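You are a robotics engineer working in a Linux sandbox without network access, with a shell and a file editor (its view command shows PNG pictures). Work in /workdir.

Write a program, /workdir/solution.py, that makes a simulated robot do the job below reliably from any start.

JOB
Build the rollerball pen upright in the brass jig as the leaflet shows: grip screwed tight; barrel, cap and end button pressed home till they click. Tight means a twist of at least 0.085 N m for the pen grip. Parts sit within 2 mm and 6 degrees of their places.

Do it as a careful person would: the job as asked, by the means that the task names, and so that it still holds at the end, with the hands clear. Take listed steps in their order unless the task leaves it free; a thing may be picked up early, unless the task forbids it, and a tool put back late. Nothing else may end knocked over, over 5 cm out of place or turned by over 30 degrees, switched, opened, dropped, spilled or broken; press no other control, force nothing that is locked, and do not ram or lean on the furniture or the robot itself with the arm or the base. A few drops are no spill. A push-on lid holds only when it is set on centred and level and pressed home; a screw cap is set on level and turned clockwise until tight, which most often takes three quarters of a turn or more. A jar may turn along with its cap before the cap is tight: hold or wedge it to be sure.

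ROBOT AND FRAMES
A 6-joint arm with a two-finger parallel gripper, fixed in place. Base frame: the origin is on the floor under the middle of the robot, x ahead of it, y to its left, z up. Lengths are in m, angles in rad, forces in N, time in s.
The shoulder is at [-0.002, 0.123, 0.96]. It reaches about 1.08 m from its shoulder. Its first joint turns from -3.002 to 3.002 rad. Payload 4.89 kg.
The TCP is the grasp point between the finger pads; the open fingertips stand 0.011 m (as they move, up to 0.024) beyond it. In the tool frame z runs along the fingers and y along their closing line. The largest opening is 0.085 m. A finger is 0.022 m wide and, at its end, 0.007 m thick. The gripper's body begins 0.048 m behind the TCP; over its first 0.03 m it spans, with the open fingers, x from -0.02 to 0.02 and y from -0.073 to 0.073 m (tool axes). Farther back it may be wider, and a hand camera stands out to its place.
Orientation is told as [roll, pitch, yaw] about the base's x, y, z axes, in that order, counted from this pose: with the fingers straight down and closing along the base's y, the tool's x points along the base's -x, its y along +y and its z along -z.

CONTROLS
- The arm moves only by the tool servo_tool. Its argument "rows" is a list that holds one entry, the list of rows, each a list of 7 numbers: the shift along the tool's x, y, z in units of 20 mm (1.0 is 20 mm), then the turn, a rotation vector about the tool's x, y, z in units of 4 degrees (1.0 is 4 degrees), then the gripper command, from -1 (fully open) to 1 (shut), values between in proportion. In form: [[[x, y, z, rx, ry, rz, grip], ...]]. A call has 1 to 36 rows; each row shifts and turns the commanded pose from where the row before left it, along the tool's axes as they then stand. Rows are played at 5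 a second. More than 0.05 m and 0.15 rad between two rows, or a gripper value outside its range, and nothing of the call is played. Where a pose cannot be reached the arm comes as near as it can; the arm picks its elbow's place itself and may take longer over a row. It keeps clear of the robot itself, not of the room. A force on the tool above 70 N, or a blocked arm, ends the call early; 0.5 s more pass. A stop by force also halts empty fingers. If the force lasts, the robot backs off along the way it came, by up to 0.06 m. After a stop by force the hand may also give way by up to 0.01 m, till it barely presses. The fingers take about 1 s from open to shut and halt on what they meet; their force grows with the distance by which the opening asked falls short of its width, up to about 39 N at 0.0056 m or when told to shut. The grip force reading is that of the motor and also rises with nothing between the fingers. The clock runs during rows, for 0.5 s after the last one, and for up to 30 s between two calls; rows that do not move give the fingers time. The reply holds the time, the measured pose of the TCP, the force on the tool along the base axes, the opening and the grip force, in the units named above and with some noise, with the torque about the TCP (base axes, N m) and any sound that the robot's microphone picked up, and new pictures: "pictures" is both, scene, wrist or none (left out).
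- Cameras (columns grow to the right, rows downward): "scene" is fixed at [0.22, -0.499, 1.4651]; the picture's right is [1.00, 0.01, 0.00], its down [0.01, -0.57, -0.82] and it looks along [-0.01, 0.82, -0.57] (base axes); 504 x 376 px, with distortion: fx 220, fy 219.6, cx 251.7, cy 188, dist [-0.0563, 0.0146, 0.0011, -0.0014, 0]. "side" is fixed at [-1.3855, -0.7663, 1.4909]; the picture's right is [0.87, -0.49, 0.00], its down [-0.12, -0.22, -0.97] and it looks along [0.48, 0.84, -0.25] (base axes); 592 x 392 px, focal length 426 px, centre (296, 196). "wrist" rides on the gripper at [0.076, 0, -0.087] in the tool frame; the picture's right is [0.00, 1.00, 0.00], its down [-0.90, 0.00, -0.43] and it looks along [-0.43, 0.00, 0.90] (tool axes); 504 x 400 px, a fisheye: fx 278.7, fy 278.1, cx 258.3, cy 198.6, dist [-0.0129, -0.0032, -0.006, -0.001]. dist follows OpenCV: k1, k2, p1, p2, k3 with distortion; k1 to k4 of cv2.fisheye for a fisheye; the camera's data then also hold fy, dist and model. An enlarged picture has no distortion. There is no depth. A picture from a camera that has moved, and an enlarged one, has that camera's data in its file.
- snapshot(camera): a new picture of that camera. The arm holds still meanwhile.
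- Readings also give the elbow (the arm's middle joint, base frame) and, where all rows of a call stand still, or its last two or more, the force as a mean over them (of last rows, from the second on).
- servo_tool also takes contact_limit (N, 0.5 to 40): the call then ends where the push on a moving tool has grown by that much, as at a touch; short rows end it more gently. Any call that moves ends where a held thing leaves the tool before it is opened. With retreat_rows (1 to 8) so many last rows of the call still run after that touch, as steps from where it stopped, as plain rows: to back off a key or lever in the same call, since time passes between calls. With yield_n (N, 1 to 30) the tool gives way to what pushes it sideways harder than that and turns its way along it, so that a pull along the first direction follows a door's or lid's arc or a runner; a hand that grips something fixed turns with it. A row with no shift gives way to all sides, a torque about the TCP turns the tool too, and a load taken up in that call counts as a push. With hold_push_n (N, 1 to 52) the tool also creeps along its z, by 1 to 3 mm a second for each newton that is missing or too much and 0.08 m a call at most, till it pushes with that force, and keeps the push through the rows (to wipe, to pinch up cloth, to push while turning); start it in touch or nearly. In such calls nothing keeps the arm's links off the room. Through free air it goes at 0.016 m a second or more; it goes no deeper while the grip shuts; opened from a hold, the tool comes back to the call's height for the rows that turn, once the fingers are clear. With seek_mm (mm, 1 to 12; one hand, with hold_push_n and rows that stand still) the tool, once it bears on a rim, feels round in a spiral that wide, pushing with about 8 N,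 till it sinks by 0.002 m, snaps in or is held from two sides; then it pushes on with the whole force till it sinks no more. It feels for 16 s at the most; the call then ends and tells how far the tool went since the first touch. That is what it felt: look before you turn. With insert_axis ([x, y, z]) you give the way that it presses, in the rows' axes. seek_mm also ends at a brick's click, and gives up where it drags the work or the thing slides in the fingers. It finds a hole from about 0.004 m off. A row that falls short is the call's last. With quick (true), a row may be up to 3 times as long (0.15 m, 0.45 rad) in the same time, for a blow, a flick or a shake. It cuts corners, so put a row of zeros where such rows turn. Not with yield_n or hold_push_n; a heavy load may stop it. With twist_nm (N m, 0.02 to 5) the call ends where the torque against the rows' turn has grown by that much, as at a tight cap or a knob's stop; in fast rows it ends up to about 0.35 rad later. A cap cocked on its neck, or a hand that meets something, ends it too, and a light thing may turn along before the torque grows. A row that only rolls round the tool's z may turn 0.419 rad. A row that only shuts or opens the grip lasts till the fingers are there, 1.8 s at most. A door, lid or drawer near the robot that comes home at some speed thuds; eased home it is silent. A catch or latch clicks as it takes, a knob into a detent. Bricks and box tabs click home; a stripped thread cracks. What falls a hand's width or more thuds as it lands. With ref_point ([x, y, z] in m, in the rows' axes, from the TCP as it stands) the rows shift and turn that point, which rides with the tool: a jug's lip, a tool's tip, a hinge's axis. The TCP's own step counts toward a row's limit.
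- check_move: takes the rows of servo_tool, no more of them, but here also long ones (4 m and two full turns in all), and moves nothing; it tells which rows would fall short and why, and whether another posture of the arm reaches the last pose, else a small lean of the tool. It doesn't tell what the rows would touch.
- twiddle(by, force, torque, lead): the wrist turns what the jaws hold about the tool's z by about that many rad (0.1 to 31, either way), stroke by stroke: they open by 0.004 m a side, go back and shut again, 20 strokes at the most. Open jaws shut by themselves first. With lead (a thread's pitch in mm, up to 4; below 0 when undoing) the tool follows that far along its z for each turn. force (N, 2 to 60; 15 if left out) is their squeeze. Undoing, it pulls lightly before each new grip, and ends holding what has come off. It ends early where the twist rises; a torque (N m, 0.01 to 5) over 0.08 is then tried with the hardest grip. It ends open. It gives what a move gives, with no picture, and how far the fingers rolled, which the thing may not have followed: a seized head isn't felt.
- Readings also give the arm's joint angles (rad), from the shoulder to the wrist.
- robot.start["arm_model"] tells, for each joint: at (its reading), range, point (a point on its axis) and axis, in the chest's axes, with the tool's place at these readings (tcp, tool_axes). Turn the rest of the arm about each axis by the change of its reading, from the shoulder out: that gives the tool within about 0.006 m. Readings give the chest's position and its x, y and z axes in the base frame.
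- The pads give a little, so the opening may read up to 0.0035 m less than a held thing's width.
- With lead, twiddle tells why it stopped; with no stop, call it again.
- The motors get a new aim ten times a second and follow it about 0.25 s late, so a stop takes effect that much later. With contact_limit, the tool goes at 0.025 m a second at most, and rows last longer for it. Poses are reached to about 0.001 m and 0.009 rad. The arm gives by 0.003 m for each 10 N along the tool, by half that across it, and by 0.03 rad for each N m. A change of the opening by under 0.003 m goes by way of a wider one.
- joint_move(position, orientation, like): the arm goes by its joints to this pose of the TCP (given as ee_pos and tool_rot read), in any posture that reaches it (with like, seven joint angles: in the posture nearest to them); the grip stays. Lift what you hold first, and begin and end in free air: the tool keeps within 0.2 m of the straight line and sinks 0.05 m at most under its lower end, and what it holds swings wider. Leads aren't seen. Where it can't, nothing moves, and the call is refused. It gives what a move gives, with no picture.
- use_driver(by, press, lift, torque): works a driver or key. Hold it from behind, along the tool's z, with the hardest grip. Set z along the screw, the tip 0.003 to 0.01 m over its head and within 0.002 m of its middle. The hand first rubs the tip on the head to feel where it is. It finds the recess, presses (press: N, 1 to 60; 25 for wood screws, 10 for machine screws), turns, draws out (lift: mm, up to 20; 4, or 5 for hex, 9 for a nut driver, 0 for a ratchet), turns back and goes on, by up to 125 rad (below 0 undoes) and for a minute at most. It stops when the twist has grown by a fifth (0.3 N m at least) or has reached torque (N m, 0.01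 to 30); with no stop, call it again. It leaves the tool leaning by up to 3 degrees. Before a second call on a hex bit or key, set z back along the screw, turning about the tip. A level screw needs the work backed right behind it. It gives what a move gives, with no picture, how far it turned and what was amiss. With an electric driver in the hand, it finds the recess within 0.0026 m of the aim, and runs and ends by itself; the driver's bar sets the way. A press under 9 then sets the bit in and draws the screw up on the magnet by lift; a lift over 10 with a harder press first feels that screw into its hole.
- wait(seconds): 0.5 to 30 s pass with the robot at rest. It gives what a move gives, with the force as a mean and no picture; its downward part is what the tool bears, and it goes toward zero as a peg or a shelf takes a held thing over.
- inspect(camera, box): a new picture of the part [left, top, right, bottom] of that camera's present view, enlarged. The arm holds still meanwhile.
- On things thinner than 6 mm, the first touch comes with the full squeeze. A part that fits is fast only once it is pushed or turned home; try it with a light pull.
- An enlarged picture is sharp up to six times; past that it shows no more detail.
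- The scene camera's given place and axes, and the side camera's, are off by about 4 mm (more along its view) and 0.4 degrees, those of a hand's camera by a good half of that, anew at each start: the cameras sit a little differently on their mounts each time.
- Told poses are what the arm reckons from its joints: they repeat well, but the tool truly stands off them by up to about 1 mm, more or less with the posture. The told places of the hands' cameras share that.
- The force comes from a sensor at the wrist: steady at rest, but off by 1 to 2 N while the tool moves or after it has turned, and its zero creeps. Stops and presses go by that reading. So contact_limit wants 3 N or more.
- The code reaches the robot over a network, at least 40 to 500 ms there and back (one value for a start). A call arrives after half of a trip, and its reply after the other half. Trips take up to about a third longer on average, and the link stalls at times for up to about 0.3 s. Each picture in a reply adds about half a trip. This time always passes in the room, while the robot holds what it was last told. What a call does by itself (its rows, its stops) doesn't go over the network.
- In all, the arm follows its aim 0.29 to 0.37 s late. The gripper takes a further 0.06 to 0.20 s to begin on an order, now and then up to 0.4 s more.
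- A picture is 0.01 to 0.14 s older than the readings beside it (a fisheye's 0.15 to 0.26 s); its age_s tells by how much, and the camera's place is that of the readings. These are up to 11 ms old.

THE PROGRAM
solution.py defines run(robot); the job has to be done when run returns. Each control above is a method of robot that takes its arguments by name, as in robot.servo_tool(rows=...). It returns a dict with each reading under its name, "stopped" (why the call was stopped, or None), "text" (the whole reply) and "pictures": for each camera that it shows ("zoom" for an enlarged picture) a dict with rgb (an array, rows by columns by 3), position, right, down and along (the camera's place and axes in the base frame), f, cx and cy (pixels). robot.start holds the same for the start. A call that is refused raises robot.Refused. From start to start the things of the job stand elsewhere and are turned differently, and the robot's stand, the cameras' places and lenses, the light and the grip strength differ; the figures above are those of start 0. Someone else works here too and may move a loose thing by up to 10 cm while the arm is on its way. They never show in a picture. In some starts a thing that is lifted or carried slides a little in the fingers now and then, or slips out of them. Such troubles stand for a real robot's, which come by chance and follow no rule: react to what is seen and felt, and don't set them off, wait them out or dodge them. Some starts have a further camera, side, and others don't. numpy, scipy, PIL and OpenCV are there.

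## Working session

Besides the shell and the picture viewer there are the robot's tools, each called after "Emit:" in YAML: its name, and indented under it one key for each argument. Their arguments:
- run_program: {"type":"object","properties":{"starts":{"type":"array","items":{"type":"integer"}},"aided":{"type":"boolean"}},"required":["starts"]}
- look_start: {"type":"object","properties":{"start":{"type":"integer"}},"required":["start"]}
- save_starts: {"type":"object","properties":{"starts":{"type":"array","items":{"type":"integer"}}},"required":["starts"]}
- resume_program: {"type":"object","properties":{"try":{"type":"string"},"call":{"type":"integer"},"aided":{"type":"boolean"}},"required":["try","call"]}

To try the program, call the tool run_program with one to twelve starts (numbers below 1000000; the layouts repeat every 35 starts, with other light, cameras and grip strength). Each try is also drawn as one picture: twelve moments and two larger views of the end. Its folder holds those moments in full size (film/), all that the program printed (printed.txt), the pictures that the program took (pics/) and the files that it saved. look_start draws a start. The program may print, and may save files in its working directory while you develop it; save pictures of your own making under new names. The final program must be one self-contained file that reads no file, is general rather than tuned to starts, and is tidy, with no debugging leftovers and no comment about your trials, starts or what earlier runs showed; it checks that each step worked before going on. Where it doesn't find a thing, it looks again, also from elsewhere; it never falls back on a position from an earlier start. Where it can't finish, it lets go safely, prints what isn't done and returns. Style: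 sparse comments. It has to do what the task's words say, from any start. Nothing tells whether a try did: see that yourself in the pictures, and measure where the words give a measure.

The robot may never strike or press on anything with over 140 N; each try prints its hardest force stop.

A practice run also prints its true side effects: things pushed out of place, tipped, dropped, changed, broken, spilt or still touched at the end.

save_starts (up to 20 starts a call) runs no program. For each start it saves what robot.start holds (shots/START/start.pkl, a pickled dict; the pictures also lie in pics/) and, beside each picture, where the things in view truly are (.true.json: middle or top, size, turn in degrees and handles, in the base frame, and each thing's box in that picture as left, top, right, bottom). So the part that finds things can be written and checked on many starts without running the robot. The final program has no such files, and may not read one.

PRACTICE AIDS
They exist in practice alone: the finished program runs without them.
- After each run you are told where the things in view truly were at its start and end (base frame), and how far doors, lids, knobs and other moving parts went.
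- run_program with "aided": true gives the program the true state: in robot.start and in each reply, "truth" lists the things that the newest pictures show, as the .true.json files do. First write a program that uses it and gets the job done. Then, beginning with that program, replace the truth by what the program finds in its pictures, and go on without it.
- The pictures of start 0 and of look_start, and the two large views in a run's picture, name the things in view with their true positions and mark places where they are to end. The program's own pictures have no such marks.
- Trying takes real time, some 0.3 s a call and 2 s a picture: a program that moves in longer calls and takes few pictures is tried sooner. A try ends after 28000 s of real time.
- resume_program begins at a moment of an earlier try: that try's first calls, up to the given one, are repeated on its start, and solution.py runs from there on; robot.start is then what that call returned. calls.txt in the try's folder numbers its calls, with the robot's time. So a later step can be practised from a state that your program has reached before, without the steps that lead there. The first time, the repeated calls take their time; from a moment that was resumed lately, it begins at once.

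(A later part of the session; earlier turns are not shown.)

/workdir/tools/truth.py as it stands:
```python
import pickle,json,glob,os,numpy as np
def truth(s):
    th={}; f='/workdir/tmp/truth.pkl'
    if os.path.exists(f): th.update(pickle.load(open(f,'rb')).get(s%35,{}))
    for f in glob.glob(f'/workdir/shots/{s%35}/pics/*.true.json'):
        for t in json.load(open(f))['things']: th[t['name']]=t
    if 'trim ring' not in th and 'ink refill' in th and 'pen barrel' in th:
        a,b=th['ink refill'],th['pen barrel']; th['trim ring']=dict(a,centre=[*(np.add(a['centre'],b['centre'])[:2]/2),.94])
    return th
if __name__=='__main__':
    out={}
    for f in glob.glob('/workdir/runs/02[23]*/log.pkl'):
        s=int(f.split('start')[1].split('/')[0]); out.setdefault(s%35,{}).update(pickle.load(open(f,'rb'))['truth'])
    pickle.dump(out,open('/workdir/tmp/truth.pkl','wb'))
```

```bash
cd /workdir; cat dev/log.py tools/build.sh tools/res.sh dev/state.py tmp/p7.py tmp/p4.py tmp/p8.py
```

```text
# ---- development logging
import pickle, time, sys, traceback
LOG = dict(log=[], truth={}, events=[])
NOW = dict(t=0.0, truth={}, calls=0, depth=0)
TN={'barrel':'pen barrel','refill':'ink refill','trim ring':'trim ring','grip':'pen grip','cap':'pen cap','clip':'pocket clip','end button':'end button'}
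def say(*a):
    with np.printoptions(precision=1, suppress=True, linewidth=200): print(f"[{NOW['calls']} {NOW['t']:.0f}s v{len(LOG['log'])}]" + ' ' * NOW['depth'], *a, file=open('say.txt', 'a'))
def note_truth(r):
    for t in r.get('truth') or []:
        LOG['truth'].setdefault(t['name'], t); old = NOW['truth'].get(t['name']); NOW['truth'][t['name']] = t; t['call'] = NOW['calls']
        if old and np.linalg.norm(np.subtract(old['centre'], t['centre'])) > 0.004 and TN.get(NOW.get('part')) != t['name']:
            say('!! MOVED', t['name'], old['centre'], t['centre'], old.get('tilt'), t.get('tilt'), 'last seen', old['call'])
class Spy:
    def __init__(s, r): s.r = r; s.start = r.start; s.Refused = r.Refused
    def __getattr__(s, n):
        f = getattr(s.r, n)
        def call(**k):
            r = f(**k); NOW['calls'] += 1; NOW['t'] = r.get('t', NOW['t']); note_truth(r)
            heard = r['text'].partition('heard:')[2].split('\n')[0]
            st = r.get('stopped')
            if heard or (st and 'changed by as much as was asked' not in st): say('   *', n, 'heard:' + heard if heard else '', st and st[:130].replace('the force on the tool changed by as much as was asked', 'CONTACT').split('CONTACT')[0], r.get('contact_force'))
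            if n == 'twiddle': say('   twiddle', r.get('fingers rolled'), r['ee_pos'], r.get('torque'))
            NOW['last'] = r
            return r
        return call
def state(self):
    return dict(things={n: (p.p, p.R) for n, p in [*((k.name, v) for k, v in {**self.loose, **self.built}.items()), *((n, self.fixtures[s]) for n, s in dict(jig=JIG, leaflet=LEAFLET, board=BOARD, block=BLOCK).items() if s in self.fixtures)]},
        built=[p.name for p in self.built], held=self.held and (self.held.name, self.grasp.p, self.grasp.R), error=self.eye.error.copy(), gain=self.eye.gain.copy())
def zoom(self, box):
    r = self.robot.inspect(camera="wrist", box=[float(e) for e in box]); pic = r["pictures"]["zoom"]
    f = sys._getframe(1); names = []
    while f and len(names) < 9: names.append(f.f_code.co_name); f = f.f_back
    tag = [n for n in names if n not in ('look', 'look_anew', 'look_twice', '<listcomp>', 'wrapped')][0]
    LOG['log'].append(None)
    with open('views.pkl', 'ab') as out: pickle.dump(dict(cp=self.eye.mount.p, cR=self.eye.mount.R, tag=tag, part=NOW.get('part'), call=NOW['calls'], pic=pic, p=self.arm.pose.p, R=self.arm.pose.R, w=self.arm.opening, truth=r.get('truth'), **state(self)), out)
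    LOG.update(cp=self.eye.mount.p, cR=self.eye.mount.R)
    v = View(pic, self.arm.pose, self.arm.opening, self.eye); v.index = len(LOG['log']) - 1
    return v
Bench.zoom = zoom
def terr(part, pose):
    t = NOW['truth'].get(TN[part.name])
    if t is None or pose is None: return ''
    c = pose((part.shape.corners.min(0) + part.shape.corners.max(0)) / 2)
    return f"err {((c - t['centre']) * 1e3).round(1)} tilt {np.degrees(np.arccos(pose.axis[2].clip(-1, 1))):.0f}/{t['tilt']}" + (' stale' if t['call'] < NOW['calls'] - 1 else '')
def spy(cls, name, after=None, before=None):
    f = getattr(cls, name)
    def wrapped(self, *a, **k):
        ctx = before(self, *a) if before else None
        NOW['depth'] += 1
        try: r = f(self, *a, **k)
        except Exception as e:
            NOW['depth'] -= 1; say(name, 'RAISED', repr(e)); raise
        NOW['depth'] -= 1
        if after: after(self, r, ctx, *a)
        return r
    setattr(cls, name, wrapped)
def lean_of(h): return round(float(np.degrees(np.arccos(-h.axis[2].clip(-1, 1)) * np.sign(h.R[2, 0] * -1))))
def b_mount(s, part): NOW['part'] = part.name; say('==', part.name); LOG['events'].append((part.name, NOW['calls'], state(s)))
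spy(Job, 'mount', before=b_mount)
spy(Bench, 'survey', lambda s, r, c: say('survey jig', s.jig.p * 1e3, round(np.degrees(s.jig.yaw), 1), 'cal', s.eye.error * 1e3, *[f"\n      {p.name} {terr(p, q)}" for p, q in s.loose.items()]))
spy(Bench, 'examine', lambda s, r, c, part, spot, *a: say('examine', part.name, spot * 1e3, '->', [p.name for p in s.loose if p not in c]), lambda s, *a: set(s.loose))
spy(Bench, 'find_again', lambda s, r, c, part, near: say('find_again', part.name, terr(part, s.loose.get(part))))
spy(Planner, 'plan', lambda s, r, c, *a: say('plan', 'direct' if r.direct else 'DETOUR', round(r.score, 2), 'lean', lean_of(r.hand), '->', lean_of(r.goal), 'open', round(r.opening * 1e3, 1)))
spy(Job, 'best_fit', lambda s, r, c, part, starts, *a: say(' fit', sys._getframe(2).f_code.co_name, 'q', round(r[1], 2), 'moved', (r[0](part.middle) - starts[0](part.middle)) * 1e3, 'turn', np.degrees(turn_vector(r[0].R @ starts[0].R.T)), terr(part, r[0])))
spy(Job, 'pick', lambda s, r, c, part, plan: say('picked w', round(s.arm.opening * 1e3, 1), 'miss', (s.arm.pose.p - plan.hand.p) * 1e3))
spy(Job, 'measure_pen', lambda s, r, c, part: say(' pen off', (r - s.jig.p)[:2] * 1e3))
def a_descend(s, r, c, by, force, *a):
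    j = NOW['job']
    if j.held: say('  descend', round(by * 1e3, 1), force, 'met' if r else 'free', 'foot', (j.carried().p - j.jig.p) * 1e3, 'F', NOW['last'].get('contact_force'))
    elif r: say('  descend met', force, NOW['last'].get('contact_force'))
spy(Arm, 'descend', a_descend)
spy(Job, 'feel_in', lambda s, r, c, *a: say('feel_in', r))
spy(Job, 'see_on_pen', lambda s, r, c, part, *a: say('on pen', r and round(r * 1e3, 1), 'yaw', part in s.built and round(np.degrees(wrap(s.built[part].yaw - s.jig.yaw)), 1)))
spy(Bench, 'press_on', lambda s, r, c, point, force: say('press_on', force, round((r - point[2]) * 1e3, 1)))
for _n in ('put_down', 'screw', 'turn_clip', 'empty_hand', 'find_jig', 'calibrate', 'search_everywhere'): spy(Job if hasattr(Job, _n) and not hasattr(Bench, _n) else Bench, _n, lambda s, r, c, *a, _n=_n: say(_n))
def save(): pickle.dump(LOG, open('log.pkl', 'wb'))
_init = Job.__init__
def __init__(self, robot): NOW['job'] = self; _init(self, robot)
Job.__init__ = __init__
_run = run
def run(robot):
    t = time.process_time()
    try: _run(Spy(robot))
    except Exception: say(traceback.format_exc()); print(traceback.format_exc()[-300:])
    finally: say('end cpu', round(time.process_time() - t)); save()
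_move = Arm.move
def move(self, *goals, **k):
    try: _move(self, *goals, **k)
    except Trouble as e:
        g = goals[-1]; say('MOVE RAISED', str(e)[:60], 'goal', g.p * 1e3, 'lean', lean_of(g), 'roll', round(float(np.degrees(posture(g.p, g.R)[2]))), 'easy', posture(g.p, g.R)[0], 'miss', (self.pose.p - g.p) * 1e3, round(np.degrees(angle_between(g, self.pose))), 'q', np.degrees(NOW['last'].get('joint angles')), NOW['last']['text'][:400].split('\n')[0]); raise
Arm.move = move
spy(Job, 'push_home', lambda s, r, c: r or say('push_home RAISED short'))
cd /workdir; cat src/*.py dev/log.py "$@" > solution.py; python3 -m py_compile solution.py && echo built
# tools/res.sh 028_start152 "end button" [count] [extra files]: builds a resuming solution.py and prints the call to resume at
cd /workdir; printf "\nRUN, PART, COUNT = '%s', '%s', %s\n" "$1" "$2" "${3:-9}" > tmp/cfg.py
cat src/*.py dev/log.py dev/resume.py tmp/cfg.py "${@:4}" > solution.py; python3 -m py_compile solution.py
python3 -c "
import pickle; print({n:c for n,c,s in pickle.load(open('runs/$1/log.pkl','rb'))['events']})"

def job_from(robot, run, call):
    "a Job in the state logged with the last view up to this call"
    job = Job(robot)
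    with open(f'/workdir/runs/{run}/views.pkl', 'rb') as f:
        while f.peek(1):
            e = pickle.load(f)
            if e['call'] > call: break
            s = e
    th = {n: Pose(*p) for n, p in s['things'].items()}; by = {p.name: p for p in PARTS}
    job.jig = th['jig']; job.fixtures = {JIG: th['jig'], LEAFLET: th['leaflet'], WALL: th['leaflet'], BOARD: th['board'], BLOCK: th['block']}
    job.built = {by[n]: th[n] for n in s['built']}; job.loose = {p: th[p.name] for p in PARTS if p.name in th and p not in job.built}
    job.eye.error, job.eye.gain = s['error'], s['gain']; job.arm.asked = job.arm.opening
    return job
# planner for the clip at its turn in logged runs, following the detours
exec(open('/workdir/dev/off.py').read()); exec(open('/workdir/dev/offv.py').read())
ln=lambda h:round(np.degrees(np.arcsin(-h.R[2,0])))
def chain(j,pose):
    out=''
    for k in range(4):
        t=time.time(); j.loose[CLIP]=pose; roll=np.degrees(np.arctan2(pose.R[2,1],-pose.R[2,0]))
        out+=f" [tilt {np.degrees(np.arccos(pose.axis[2].clip(-1,1))):.0f} roll {roll:.0f}]"
        try: pl=Planner(j,CLIP).plan(pose,True)
        except Trouble: return out+' FAIL'
        g=pl.hand.inverse()@pose
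        out+=f" {'direct' if pl.direct else 'D'} {pl.score:.2f} {ln(pl.hand)}>{ln(pl.goal)} w{np.ptp(g(pl.solid)[:,1])*1e3:.0f} ({time.time()-t:.1f}s)"
        if pl.direct: break
        pose=pl.goal@squeezed(g,pl.solid); out+=f" fall {(pose(CLIP.shape.corners)[:,2].min()-j.jig.p[2])*1e3:.1f}"; pose=j.rested(CLIP,pose)
    return out
def job(run):
    D=data(run); V,_=load(run,only=[0]); ev={n:s for n,c,s in D['events']}
    if 'clip' not in ev: return run
    j=job_at(V[0],ev['clip']); out=f"{run[4:]} L{int(run.split('start')[1])%35}"+chain(j,j.rested(CLIP,j.loose[CLIP]))
    if run=='035_start157':
        V,D=load(run,only=[84,85]); j=job_at(V[0],D['log'][84]); out+='\nhung'+chain(j,j.rested(CLIP,j.identify(CLIP,V,np.array([.5,.228,.908]))[0]))
    return out
with Pool(2) as P: print('\n'.join(P.map(job,done_runs(*sys.argv[1].split(',')))))
# planner on dropped parts: random lying poses around the work area
exec(open('/workdir/dev/off.py').read()); exec(open('/workdir/dev/offv.py').read())
names=sys.argv[1].split(','); N=int(sys.argv[2])
def job(run):
    D=data(run); V,_=load(run,only=[0]); ev={n:s for n,c,s in D['events']}; rng=np.random.default_rng(int(run.split('start')[1])); out=[]
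    for name in names:
        name,_,how=name.partition(':'); part=[p for p in PARTS if name in p.name][0]
        if part.name not in ev: continue
        j=job_at(V[0],ev[part.name]); src=j.loose[part].p
        for k in range(N):
            for _ in range(200):
                R=turn(UP*rng.uniform(0,6.3))@(turn(Y*np.pi/2) if how=='' else turn(Y*np.pi) if how=='h' else np.eye(3))
                if part is CLIP and how=='': R=part.rests[0][rng.integers(48)]
                c=j.jig.p+(src-j.jig.p)*rng.uniform(0,1)+rng.normal(size=3)*0.04
                p=np.r_[(c-R@part.middle)[:2],j.jig.p[2]-(part.shape.corners@R.T)[:,2].min()]; pose=Pose(p,R)
                if j.room(part).heights(pose(part.rough.skin[:,:3]),1*MM).max()<j.jig.p[2]+1e-4: break
            j.loose[part]=pose; t=time.time()
            try:
                pl=Planner(j,part).plan(pose,True); ln=lambda h:round(np.degrees(np.arcsin(-h.R[2,0])))
                out.append((name+how,'direct' if pl.direct else 'detour',pl.score,ln(pl.hand),ln(pl.goal),time.time()-t))
            except Trouble: out.append((name+how,'fail',0,0,0,time.time()-t)); 
            if out[-1][1]=='fail' and len(sys.argv)>3: print(run,name,(j.jig.local(pose(part.middle))*1e3).round(),round(np.degrees(bearing(j.jig.R.T@pose.axis))))
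    return out
with Pool(2) as P: R=sum(P.map(job,done_runs('028*')),[])
for n in dict.fromkeys(r[0] for r in R):
    r=[x for x in R if x[0]==n]; print(n,collections.Counter(x[1] for x in r),'tmax %.1f'%max(x[5] for x in r))
    print('   ',' '.join('%s%.2f:%d>%d'%('D' if x[1]=='detour' else '',x[2],x[3],x[4]) for x in r[:14] if x[1]!='fail'))
exec(open('/workdir/dev/off.py').read()); exec(open('/workdir/dev/offv.py').read())
ln=lambda h:round(np.degrees(np.arcsin(-h.R[2,0])))
ims=[]
for run in ('030_start149','030_start164','035_start153','028_start152'):
    D=data(run); V,_=load(run,only=[0]); ev={n:s for n,c,s in D['events']}
    j=job_at(V[0],ev['clip']); pose=j.rested(CLIP,j.loose[CLIP]); P=Planner(j,CLIP); pl=P.plan(pose,True)
    pose2=j.rested(CLIP,pl.goal@squeezed(pl.hand.inverse()@pose,pl.solid))
    g=Grid(j.jig.p,0.4,2*MM); im=np.dstack([(g.relief(j.things(CLIP),0.9)-0.9).clip(0,.05)*4000]*3).astype(np.uint8).copy()
    for s in P.free_spots(): cv2.circle(im,tuple(map(int,g.cells(s))),4,(255,0,0),-1)
    for q,c in ((pose,(0,255,0)),(pose2,(255,255,0))): cv2.line(im,tuple(map(int,g.cells(q.p))),tuple(map(int,g.cells(q(-0.034*UP)))),c,2)
    ims.append(im[::-1])
    for grasps,leans,cost in P.ways_aside(pose2):
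        if cost==-0.6:
            ok=(leans>-.95)&(leans<.65); print(run,'ok',ok.sum(),'usable',(ok&grasps.usable).sum(), sorted(set(np.degrees(grasps.lean[ok&grasps.usable]).round())), sorted(set(np.degrees(grasps.lean[ok]).round())))
            sc=np.where(ok,grasps.score,-np.inf)
            for cl in CLEARANCES:
                for i,h,o in itertools.islice(P.reachable(pose2,grasps,sc,cl),1): print('   ',cl.cost,round(sc[i],2),ln(h),np.degrees(leans[i]).round(),len(list(P.set_down(h.inverse()@pose2,o,leans[i]))))
montage(ims,cols=4,size=400)
```

```bash
cd /workdir; export OMP_NUM_THREADS=1 OPENBLAS_NUM_THREADS=1; time python3 tmp/p7.py '027*,028*,030*,035*'; grep -n "class Grid" -A42 src/e_finding.py src/d_vision.py | head -80; grep -n "def peaks" -A14 src/*.py
```

```text
start1 L1 [tilt 36 roll -158] direct 0.68 -27>9 w17 (0.1s)
start22 L22 [tilt 87 roll -67] D -1.25 0>0 w5 (1.0s) fall 0.1 [tilt 90 roll -67] D 0.00 18>-49 w4 (1.8s) fall 4.1 [tilt 90 roll 0] direct 0.25 36>-54 w17 (0.1s)
027_start24
start30 L30 [tilt 88 roll -69] D 0.14 18>-51 w4 (1.5s) fall 4.4 [tilt 90 roll 0] direct 0.39 36>-54 w17 (0.1s)
027_start32
start7 L7 [tilt 86 roll 67] D 0.17 18>-49 w5 (1.9s) fall 1.0 [tilt 90 roll -0] direct 0.18 36>-54 w17 (0.1s)
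start140 L0 [tilt 87 roll 64] D -1.25 18>18 w20 (2.9s) fall -0.0 [tilt 87 roll 64] D -0.03 18>-46 w5 (1.5s) fall 0.9 [tilt 90 roll -0] direct 0.15 -54>36 w17 (0.1s)
start142 L2 [tilt 47 roll -98] D -1.25 0>0 w20 (0.9s) fall 0.0 [tilt 47 roll -98] D -1.25 0>0 w20 (0.9s) fall 0.0 [tilt 47 roll -98] D -1.25 0>0 w20 (0.9s) fall 0.0 [tilt 47 roll -98] D -1.25 0>0 w20 (1.0s) fall 0.0
start145 L5 [tilt 86 roll 69] D 0.15 18>-51 w5 (2.1s) fall 2.6 [tilt 90 roll -0] direct 0.05 45>-45 w17 (0.1s)
start152 L12 [tilt 86 roll 71] D 0.20 18>-53 w5 (1.4s) fall 5.5 [tilt 90 roll -0] direct 0.44 36>-54 w17 (0.1s)
start154 L14 [tilt 89 roll 55] D -0.06 18>-37 w4 (2.1s) fall 0.5 [tilt 90 roll -0] direct 0.18 -54>36 w17 (0.1s)
start160 L20 [tilt 88 roll 71] D 0.16 18>-53 w5 (1.6s) fall 4.7 [tilt 90 roll -0] direct 0.41 36>-54 w17 (0.1s)
028_start164
start172 L32 [tilt 89 roll 58] D -0.05 9>-49 w4 (1.2s) fall 0.4 [tilt 90 roll -0] direct 0.19 -54>36 w17 (0.1s)
start144 L4 [tilt 87 roll 66] D -0.01 18>-48 w5 (1.0s) fall 0.8 [tilt 90 roll -0] direct 0.20 -54>36 w17 (0.1s)
030_start146
start148 L8 [tilt 91 roll 54] D -0.32 0>-54 w4 (0.8s) fall 0.0 [tilt 90 roll -0] direct -0.04 36>-54 w17 (4.3s)
start149 L9 [tilt 87 roll 67] D -1.25 0>0 w5 (1.5s) fall 0.1 [tilt 90 roll 67] D -1.25 0>0 w4 (1.5s) fall 0.0 [tilt 90 roll 67] D -1.25 0>0 w4 (1.4s) fall 0.0 [tilt 90 roll 67] D -1.25 0>0 w4 (1.4s) fall 0.0
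start152 L12 [tilt 86 roll 70] D 0.20 18>-52 w5 (2.0s) fall 3.8 [tilt 90 roll -0] direct 0.14 -54>36 w17 (0.1s)
start164 L24 [tilt 86 roll 70] D -1.25 0>0 w5 (1.8s) fall 0.1 [tilt 90 roll 70] D -1.25 0>0 w4 (1.7s) fall 0.0 [tilt 90 roll 70] D -1.25 0>0 w4 (1.8s) fall 0.0 [tilt 90 roll 70] D -1.25 0>0 w4 (1.7s) fall 0.0
start166 L26 [tilt 87 roll 69] D -1.25 9>9 w20 (1.3s) fall 0.0 [tilt 87 roll 69] D -0.08 18>-51 w5 (1.3s) fall 0.6 [tilt 90 roll -0] direct 0.16 -54>36 w17 (0.1s)
start167 L27 [tilt 64 roll -87] FAIL
start144 L4 [tilt 87 roll 66] D -0.01 18>-48 w5 (1.0s) fall 0.8 [tilt 90 roll -0] direct 0.20 -54>36 w17 (0.1s)
start146 L6 [tilt 88 roll 66] D -1.25 18>-48 w4 (1.0s) fall 5.1 [tilt 90 roll -0] D -0.10 0>0 w4 (3.5s) fall -0.0 [tilt 90 roll 0] direct 0.15 -54>36 w17 (0.1s)
start150 L10 [tilt 86 roll 66] D 0.18 18>-48 w5 (2.1s) fall 5.5 [tilt 90 roll -0] direct 0.19 -36>54 w17 (0.1s)
start151 L11 [tilt 86 roll 55] D 0.10 18>-37 w5 (4.0s) fall 1.3 [tilt 90 roll -0] direct 0.12 36>-54 w17 (0.1s)
start153 L13 [tilt 86 roll 65] D -1.25 18>-47 w5 (0.8s) fall 3.8 [tilt 90 roll -0] D -0.16 0>0 w4 (3.9s) fall 0.0 [tilt 90 roll -0] direct 0.09 36>-54 w17 (0.1s)
035_start155
start156 L16 [tilt 87 roll 68] D -0.05 18>-50 w5 (2.0s) fall 0.6 [tilt 90 roll -0] direct 0.05 36>-54 w17 (0.1s)
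start157 L17 [tilt 87 roll 67] D -1.25 0>0 w5 (1.5s) fall 0.1 [tilt 90 roll 67] D -0.04 18>-49 w4 (1.8s) fall 0.0 [tilt 90 roll 0] direct 0.21 -54>36 w17 (0.1s)
hung [tilt 96 roll 156] FAIL
src/e_finding.py:5:class Grid:
src/e_finding.py-6-    """A square raster on the table."""
src/e_finding.py-7-
src/e_finding.py-8-    def __init__(self, middle, half, cell):
src/e_finding.py-9-        self.corner, self.cell, self.count = middle[:2] - half, cell, int(2 * half / cell)
src/e_finding.py-10-
src/e_finding.py-11-    def cells(self, points):
src/e_finding.py-12-        return ((points[..., :2] - self.corner) / self.cell).round().astype(np.int32)
src/e_finding.py-13-
src/e_finding.py-14-    def points(self, heights):
src/e_finding.py-15-        v, u = np.indices((self.count, self.count)) * self.cell
src/e_finding.py-16-        return np.dstack([self.corner[0] + u, self.corner[1] + v, heights + 0 * u])
src/e_finding.py-17-
src/e_finding.py-18-    def read(self, image, points):
src/e_finding.py-19-        u, v = np.moveaxis(self.cells(points).clip(0, self.count - 1), -1, 0)
src/e_finding.py-20-        return image[v, u]
src/e_finding.py-21-
src/e_finding.py-22-    def relief(self, things, floor, margin=0.0):
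src/e_finding.py-23-        """The height of the things over each cell, each widened by the margin."""
src/e_finding.py-24-        heights = np.full((self.count, self.count), floor, np.float32)
src/e_finding.py-25-        solids = [pose(corners) for shape, pose in things for corners, _, _ in shape.pieces]
src/e_finding.py-26-        for corners in sorted(solids, key=lambda c: c[:, 2].max()):
src/e_finding.py-27-            hull, top = cv2.convexHull(self.cells(corners)), corners[:, 2].max()
src/e_finding.py-28-            cv2.fillConvexPoly(heights, hull, top)
src/e_finding.py-29-            cv2.polylines(heights, [hull], True, top, max(1, round(2 * margin / self.cell)))
src/e_finding.py-30-        return heights
src/e_finding.py-31-
src/e_finding.py-32-
src/e_finding.py-33-def spots_in(image, sigma):
src/e_finding.py-34-    return blur(image, sigma) - blur(image, 4 * sigma)
src/e_finding.py-35-
src/e_finding.py-36-
src/e_finding.py-37-def mean_over(image, mask):
src/e_finding.py-38-    return cv2.filter2D(image, -1, mask / mask.sum())
src/e_finding.py-39-
src/e_finding.py-40-
src/e_finding.py-41-def peaks(image, apart, count, least):
src/e_finding.py-42-    """Rows and columns of the highest local maxima."""
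src/e_finding.py-43-    found = np.argwhere((image == cv2.dilate(image, np.ones((apart, apart)))) & (image > least))
src/e_finding.py-44-    return [tuple(cell) for cell in sorted(found, key=lambda cell: -image[tuple(cell)])[:count]]
src/e_finding.py-45-
src/e_finding.py-46-
src/e_finding.py-47-def best_placing(shape, places, yaws, views):
src/e_finding.py:41:def peaks(image, apart, count, least):
src/e_finding.py-42-    """Rows and columns of the highest local maxima."""
src/e_finding.py-43-    found = np.argwhere((image == cv2.dilate(image, np.ones((apart, apart)))) & (image > least))
src/e_finding.py-44-    return [tuple(cell) for cell in sorted(found, key=lambda cell: -image[tuple(cell)])[:count]]
src/e_finding.py-45-
src/e_finding.py-46-
src/e_finding.py-47-def best_placing(shape, places, yaws, views):
src/e_finding.py-48-    """The upright pose, of all these places and yaws, whose colours agree best."""
src/e_finding.py-49-    places = np.repeat(places, np.shape(yaws)[-1], 0)
src/e_finding.py-50-    yaws = np.broadcast_to(yaws, (len(places) // np.shape(yaws)[-1], np.shape(yaws)[-1]))
src/e_finding.py-51-    turns = Rotation.from_rotvec(yaws.reshape(-1, 1) * UP).as_matrix()
src/e_finding.py-52-    score, area = agreement(shape, places, turns, views, [view.evidence for view in views])
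src/e_finding.py-53-    best = np.argmax(score / (area + 0.2 * area.max() + 1e-9))
src/e_finding.py-54-    return Pose(places[best], turns[best])
src/e_finding.py-55-
real	0m41.763s
user	1m12.172s
sys	0m3.357s
```

```bash
cd /workdir; cat dev/off.py dev/offv.py dev/resume.py tools/rep.py
```

```text
# offline helpers
import sys,os,glob,pickle,time; sys.path.insert(0,'/workdir/tools')
for f in sorted(glob.glob('/workdir/src/*.py')): exec(compile(open(f).read(),f,'exec'))
from truth import truth
np.set_printoptions(precision=2,suppress=True,linewidth=160)
def data(run):
    d=f'/workdir/runs/{run}/'
    D=pickle.load(open(d+'log.pkl','rb')) if os.path.exists(d+'log.pkl') else dict(truth={})
    if os.path.exists(d+'views.pkl'):
        D['log']=[]
        with open(d+'views.pkl','rb') as f:
            while f.peek(1): D['log'].append(pickle.load(f))
        D.update(cp=D['log'][0]['cp'],cR=D['log'][0]['cR'])
    return D
STARTS=[35,36,37,39,42,47,55,57,59,61,63,65]
def alltruth(s,D):
    T=truth(s); T.update(D['truth']); return T
def montage(ims,out='/workdir/tmp/m.png',cols=4,size=378):
    M=np.zeros(((len(ims)+cols-1)//cols*size,cols*size,3),np.uint8)
    for k,i in enumerate(ims):
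        if i.ndim==2: i=np.dstack([i]*3)
        s=size/max(i.shape[:2]); i=cv2.resize(np.clip(i,0,255).astype(np.uint8),None,fx=s,fy=s,interpolation=cv2.INTER_AREA if s<1 else cv2.INTER_LINEAR)[:size,:size]
        M[k//cols*size:k//cols*size+i.shape[0],k%cols*size:k%cols*size+i.shape[1]]=i[...,::-1]
    cv2.imwrite(out,M)
def views(run,balance=('side',1),error=None):
    D=data(run); e=D['log'][0]; w=D['wrist']
    eye=Eye(w,Pose()); eye.mount=Pose(D['cp'],D['cR'])
    if error is not None: eye.error=np.array(error)*1e-3
    V=[]
    for e in D['log']:
        if e['pic'].get('model')=='fisheye': continue
        v=View(e['pic'],Pose(e['p'],e['R']),e['w'],eye); v.tag=e['tag']; V.append(v)
    if balance:
        eye.balance([v for v in V if v.tag==balance[0]][balance[1]])
        for v in V: v.classify()
    return V
def draw(v,items,col=(0,255,255),crop=None):
    im=v.rgb.copy(); k=1.0; o=np.zeros(2)
    if crop is not None:
        c=v.project(crop[0]); h=crop[1]*v.scale(crop[0]); k=200/h; o=c-h
        im=cv2.warpAffine(im,np.array([[k,0,-o[0]*k],[0,k,-o[1]*k]]),(400,400))
    for sh,pose in items:
        P=sh.outline(pose.local(v.camera.p))[0]
        for u in (v.project(pose(P))-o)*k:
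            if abs(u).max()<2000: cv2.circle(im,(int(u[0]*16),int(u[1]*16)),10,col,-1,cv2.LINE_AA,4)
    return im
SH={p.name:p.shape for p in PARTS}; SH.update(jig=JIG,leaflet=LEAFLET,board=BOARD,block=BLOCK)
def load(run,tags=None,only=None):
    D=data(run); eye=Eye(D['log'][0]['pic'],Pose()); eye.mount=Pose(D['cp'],D['cR']); eye.error=D['log'][-1]['error']; eye.gain=D['log'][-1]['gain']; V=[]
    for i,e in enumerate(D['log']):
        if tags and e['tag'] not in tags: continue
        if only is not None and i not in only: continue
        v=View(e['pic'],Pose(e['p'],e['R']),e['w'],eye); v.tag=e['tag']; v.index=i; v.part=e.get('part'); v.truth={t['name']:t for t in e['truth'] or []}
        v.things={n:Pose(*p) for n,p in e['things'].items()}
        if e['held']: v.things[e['held'][0]]=v.hand@Pose(*e['held'][1:])
        V.append(v)
    return V,D
def overlay(v,things=None,crop=None): return draw(v,[(SH[n],p) for n,p in (things or v.things).items()],crop=crop)
TN={'barrel':'pen barrel','refill':'ink refill','trim ring':'trim ring','grip':'pen grip','cap':'pen cap','clip':'pocket clip','end button':'end button'}
def bench(V,fix):
    b=Bench.__new__(Bench); b.eye=V[0].eye; b.jig=fix['jig']; b.fixtures={JIG:fix['jig'],LEAFLET:fix['leaflet'],WALL:fix['leaflet']}
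    if 'board' in fix: b.fixtures[BOARD]=fix['board']
    if 'block' in fix: b.fixtures[BLOCK]=fix['block']
    b.loose={}; b.built={}; b.held=None; b.surveyed=True
    return b
def perr(part,pose,t):
    "error of the bounding box middle against truth (mm), tilt found, tilt true"
    if pose is None or t is None: return None
    c=pose((part.shape.corners.min(0)+part.shape.corners.max(0))/2)
    return ((c-t['centre'])*1e3).round(1), round(np.degrees(np.arccos(pose.axis[2].clip(-1,1)))), t['tilt']
from multiprocessing import Pool
cv2.setNumThreads(1)
def fixtures(run): return {n:Pose(*p) for n,p in pickle.load(open('/workdir/tmp/fix2.pkl','rb'))[run].items()}
def runtruth(run,D):
    T=truth(int(run.split('start')[1])); T.update(D['truth']); return T
def runlist(pat): return [os.path.basename(r) for r in sorted(glob.glob('/workdir/runs/'+pat)) if not r.endswith('start72')]

BYNAME={p.name:p for p in PARTS}
class FakeArm: pass
def job_at(v,e):
    "a Job in the state logged with a view"
    j=Job.__new__(Job); j.eye=v.eye; th={n:Pose(*p) for n,p in e['things'].items()}; j.jig=th['jig']
    j.fixtures={JIG:th['jig'],LEAFLET:th['leaflet'],WALL:th['leaflet'],BOARD:th['board'],BLOCK:th['block']}
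    j.built={BYNAME[n]:th[n] for n in e['built']}; j.loose={p:th[p.name] for p in PARTS if p.name in th and p not in j.built}
    j.held=BYNAME[e['held'][0]] if e['held'] else None; j.grasp=Pose(*e['held'][1:]) if e['held'] else None
    j.arm=FakeArm(); j.arm.pose=j.arm.aim=v.hand; j.arm.opening=v.opening; j.detours=collections.Counter()
    return j
def groups(V,D):
    "consecutive views with the same tag"
    out=[]
    for v in V:
        if out and out[-1][-1].tag==v.tag and out[-1][-1].index==v.index-1 and D['log'][v.index]['part']==D['log'][v.index-1]['part'] and (v.tag!='measure_grasp' or np.allclose(v.hand.p,out[-1][-1].hand.p,atol=5e-4)): out[-1].append(v)
        else: out.append([v])
    return out
def done_runs(*pats): return [r for pat in pats for r in runlist(pat) if os.path.exists(f'/workdir/runs/{r}/log.pkl')]

# ---- resume from the start of a part of an earlier run (RUN, PART set below)
def build(self):
    s = {n: s for n, c, s in pickle.load(open(f'/workdir/runs/{RUN}/log.pkl', 'rb'))['events']}[PART]
    th = {n: Pose(*p) for n, p in s['things'].items()}; by = {p.name: p for p in PARTS}
    self.jig = th['jig']; self.fixtures = {JIG: th['jig'], LEAFLET: th['leaflet'], WALL: th['leaflet'], BOARD: th['board'], BLOCK: th['block']}
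    self.built = {by[n]: th[n] for n in s['built']}; self.loose = {p: th[p.name] for p in PARTS if p.name in th and p not in self.built}
    self.eye.error, self.eye.gain = s['error'], s['gain']; self.arm.asked = self.arm.opening
    for part in PARTS[PARTS.index(by[PART]):][:globals().get('COUNT', 9)]:
        self.mount(part); self.done.append(part)
Job.build = build
"""short report of runs: python3 tools/rep.py 027"""
import sys,glob,re,os
for d in sorted(glob.glob(f'/workdir/runs/{sys.argv[1]}*'),key=lambda d:(d.split('/')[-1][:3],int(d.split('start')[1]))):
    if not os.path.exists(d+'/say.txt'): continue
    L=open(d+'/say.txt').read().split('\n'); s=int(d.split('start')[1]); out=[]; part='survey'; hops={}; odd=[]
    for l in L:
        t=l.partition('] ')[2].strip(); at=l.partition(']')[0][1:]
        if t.startswith('=='): part=t[3:].split()[-1]
        if re.match(r'descend [\d.]+ 3.5 met',t): hops[part]=hops.get(part,0)+1
        m=re.match(r'fit (\w+) q ([\d.]+) moved \[(.*?)\]',t)
        if m:
            mv=max(abs(float(x)) for x in m[3].split())
            if float(m[2])<0.2 or (mv>2.5 and not (m[1]=='see_on_pen' and part=='grip' and mv<4.5)): odd.append(f'{at} {part}: {t[:150]}')
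        if ('RAISED' in t and t.split()[0] not in ('mount',)) or t.startswith(('!!','feel_in False','press_on 35','put_down')) or (t.startswith('*') and 'snap' not in t and 'torque asked' not in t) or 'Traceback' in l or 'Error' in l:
            odd.append(f'{at} {part}: {t[:170] or l[:170]}')
    end=[l for l in L if 'end cpu' in l]
    pr=open(d+'/printed.txt').read() if os.path.exists(d+'/printed.txt') else ''
    print(f"## {os.path.basename(d)} (L{s%35}) {'FAIL' if 'Not done' in pr or 'Error' in pr else 'ok'} {end[0] if end else ''} blocks {hops} turns {sum('] ' in l and l.endswith(' turn_clip') for l in L)}")
    n=int(sys.argv[2]) if len(sys.argv)>2 else 8
    for o in odd[:n]: print('   ',re.sub(r' +',' ',o))
    if len(odd)>n: print('    ...',len(odd)-n,'more')
```

```bash
cd /workdir; grep -n -A28 "== clip" runs/030_start167/say.txt | cut -c1-190; grep "      clip" runs/030_start167/say.txt; grep -n -A22 "== clip" runs/028_start142/say.txt | cut -c1-190
```

```text
109:[247 586s v69] == clip
110-[247 586s v69]  plan RAISED Trouble('the clip cannot be reached')
111-[249 590s v69]  empty_hand
112-[253 598s v71]   examine clip [450.5 164.  913.5] -> ['clip']
113-[253 598s v71]   search_everywhere
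114-[253 598s v71]  find_again clip err [ 0.9  0.2 -0.6] tilt 90/90
115-[253 598s v71]  plan direct -0.12 lean -54 -> 36 open 25.9
116-[257 615s v72]   fit approach q 0.72 moved [ 0.5  0.2 -0. ] turn [-0.3 -0.3  0.4] err [ 1.5  0.5 -0.6] tilt 90/90
117-[262 624s v72]  picked w 17.5 miss [-1.  -0.3  0.6]
118-[266 633s v73]   fit fit_grasp q 0.46 moved [-0.3  0.4 -0.3] turn [  0.6   1.1 -10.8] err [ 1.3 -0.3  0.6] tilt 1/2
119-[266 633s v73]   fit fit_grasp q 0.5 moved [ 0.4  0.9 -0.7] turn [  0.5   2.2 -13.5] err [1.8 0.2 0.2] tilt 2/2
120-[266 633s v73]   fit fit_grasp q 0.5 moved [ 0.1  0.1 -0.1] turn [-0.   0.2 -0.6] err [1.9 0.4 0.2] tilt 2/2
121-[268 636s v74]   fit fit_grasp q 0.49 moved [-0.   0.3 -0.1] turn [ 0.2  0.6 -2.8] err [1.  0.  0.3] tilt 1/1
122-[268 636s v74]   fit fit_grasp q 0.49 moved [ 0.7  0.5 -0.4] turn [ 0.2  1.  -3.3] err [1.6 0.3 0. ] tilt 1/1
123-[268 636s v74]   fit fit_grasp q 0.49 moved [ 0.   0.1 -0. ] turn [-0.   0.1 -0.6] err [ 1.6  0.4 -0. ] tilt 1/1
124-[269 636s v75]   pen off [0.3 1.2]
125-[271 642s v75]    descend 36.8 3.5 free foot [  1.8   3.6 165.9] F [-0.8, 0.1, 0.7]
126-[275 650s v75]     descend 9.4 3.5 free foot [  0.5   0.6 156.6] F [-0.3, -0.1, 0.9]
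127-[275 650s v75]  feel_in True
128-[276 653s v75]     descend 9.5 4.5 met foot [  0.2   0.1 151.1] F [-0.2, 0.2, 0.0]
129-[283 663s v77]    fit see_on_pen q 0.35 moved [-0.9  0.1  0.6] turn [-0.1 -0.2 -8.4] err [0.6 0.1 0. ] tilt 0/0
130-[283 663s v77]  on pen 0.6 yaw -173.8
131-[286 669s v78]    pen off [-0.3  0.1]
132-[293 685s v78]  turn_clip
133-[297 693s v80]    fit see_on_pen q 0.56 moved [0.7 0.4 0.5] turn [-0.1  0.4  4.3] err [ 0.3  0.7 -0.1] tilt 0/0
134-[297 693s v80]  on pen 0.5 yaw -54.9
135-[300 699s v81]    pen off [ 0.5 -0.1]
136-[307 712s v81]  turn_clip
137-[311 718s v83]    fit see_on_pen q 0.74 moved [ 0.7 -0.2  0.5] turn [-0.3  0.3 -0.1] err [ 0.6  0.1 -0.1] tilt 0/0
      clip err [  8.8   2.8 -19.2] tilt 64/90 
100:[241 553s v68] == clip
101-[241 553s v68]  plan direct 0.62 lean 45 -> -2 open 27.8
102-[244 559s v69]   fit approach q 0.68 moved [ 2.  -0.5  0. ] turn [-0.1 -0.   0.2] err [ 2.3 -0.6 -0.8] tilt 47/46
103-[249 568s v69]  picked w 20.1 miss [-0.1  0.2 -0.7]
104-[252 576s v70]   fit fit_grasp q 0.66 moved [0.2 0.1 0.4] turn [-0.2  0.1  4.4] err [-0.   0.2 -2.2] tilt 0/1
105-[252 576s v70]   fit fit_grasp q 0.65 moved [ 1.3 -0.8  2.8] turn [-0.4 -0.6  1.8] err [ 1.3 -0.9  0.2] tilt 0/1
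106-[252 576s v70]   fit fit_grasp q 0.62 moved [ 0.2 -0.2  0.4] turn [-0.3 -0.4  0.3] err [ 1.6 -1.1  0.6] tilt 1/1
107-[253 576s v71]   pen off [0.1 0.1]
108-[258 587s v71]    descend 34.2 3.5 free foot [ -1.5  -1.7 165.1] F [0.2, 0.2, 0.0]
109-[263 595s v71]     descend 9.1 3.5 met foot [  0.3   0.1 160. ] F [0.3, -0.2, 0.2]
110-[266 600s v71]     descend 6.5 3.5 met foot [  0.4  -0.6 160.1] F [0.0, 0.0, 0.9]
111-[272 609s v71]     descend 6.6 3.5 met foot [ -0.3   1.3 159.1] F [0.1, 0.5, -0.9]
112-[278 618s v71]     descend 5.5 3.5 met foot [  0.4   1.2 159.8] F [-0.2, -0.3, 1.1]
113-[284 627s v71]     descend 6.6 3.5 met foot [ -0.5  -1.4 160. ] F [0.1, 0.4, 0.4]
114-[290 636s v71]     descend 6.3 3.5 met foot [  1.1  -1.1 159.9] F [-0.1, -0.2, 0.9]
115-[296 645s v71]     descend 6.1 3.5 met foot [ -1.6   1.1 159.4] F [0.1, 0.1, 1.0]
116-[302 653s v71]     descend 6.1 3.5 met foot [  0.8   0.2 159.9] F [0.0, -0.2, 0.6]
117-[306 660s v71]     descend 6.3 3.5 met foot [ -0.9  -0.3 159.9] F [0.6, -0.3, 0.4]
118-[312 669s v71]     descend 6.4 3.5 met foot [  0.1  -1.9 159.9] F [-0.1, -0.3, 0.5]
119-[318 678s v71]     descend 6.4 3.5 met foot [ -0.4   1.3 159.3] F [0.2, 0.1, 0.4]
120-[319 679s v71]  feel_in False
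121-[323 684s v72]   fit fit_grasp q 0.65 moved [ 0.2 -0.3  0.2] turn [ 0.2 -0.1  2.1] err [-0.   0.4 -1.3] tilt 0/2
122-[323 684s v72]   fit fit_grasp q 0.64 moved [ 0.8 -1.   1.6] turn [ 0.3 -0.   0.8] err [ 0.6 -0.1  0.1] tilt 1/2
```

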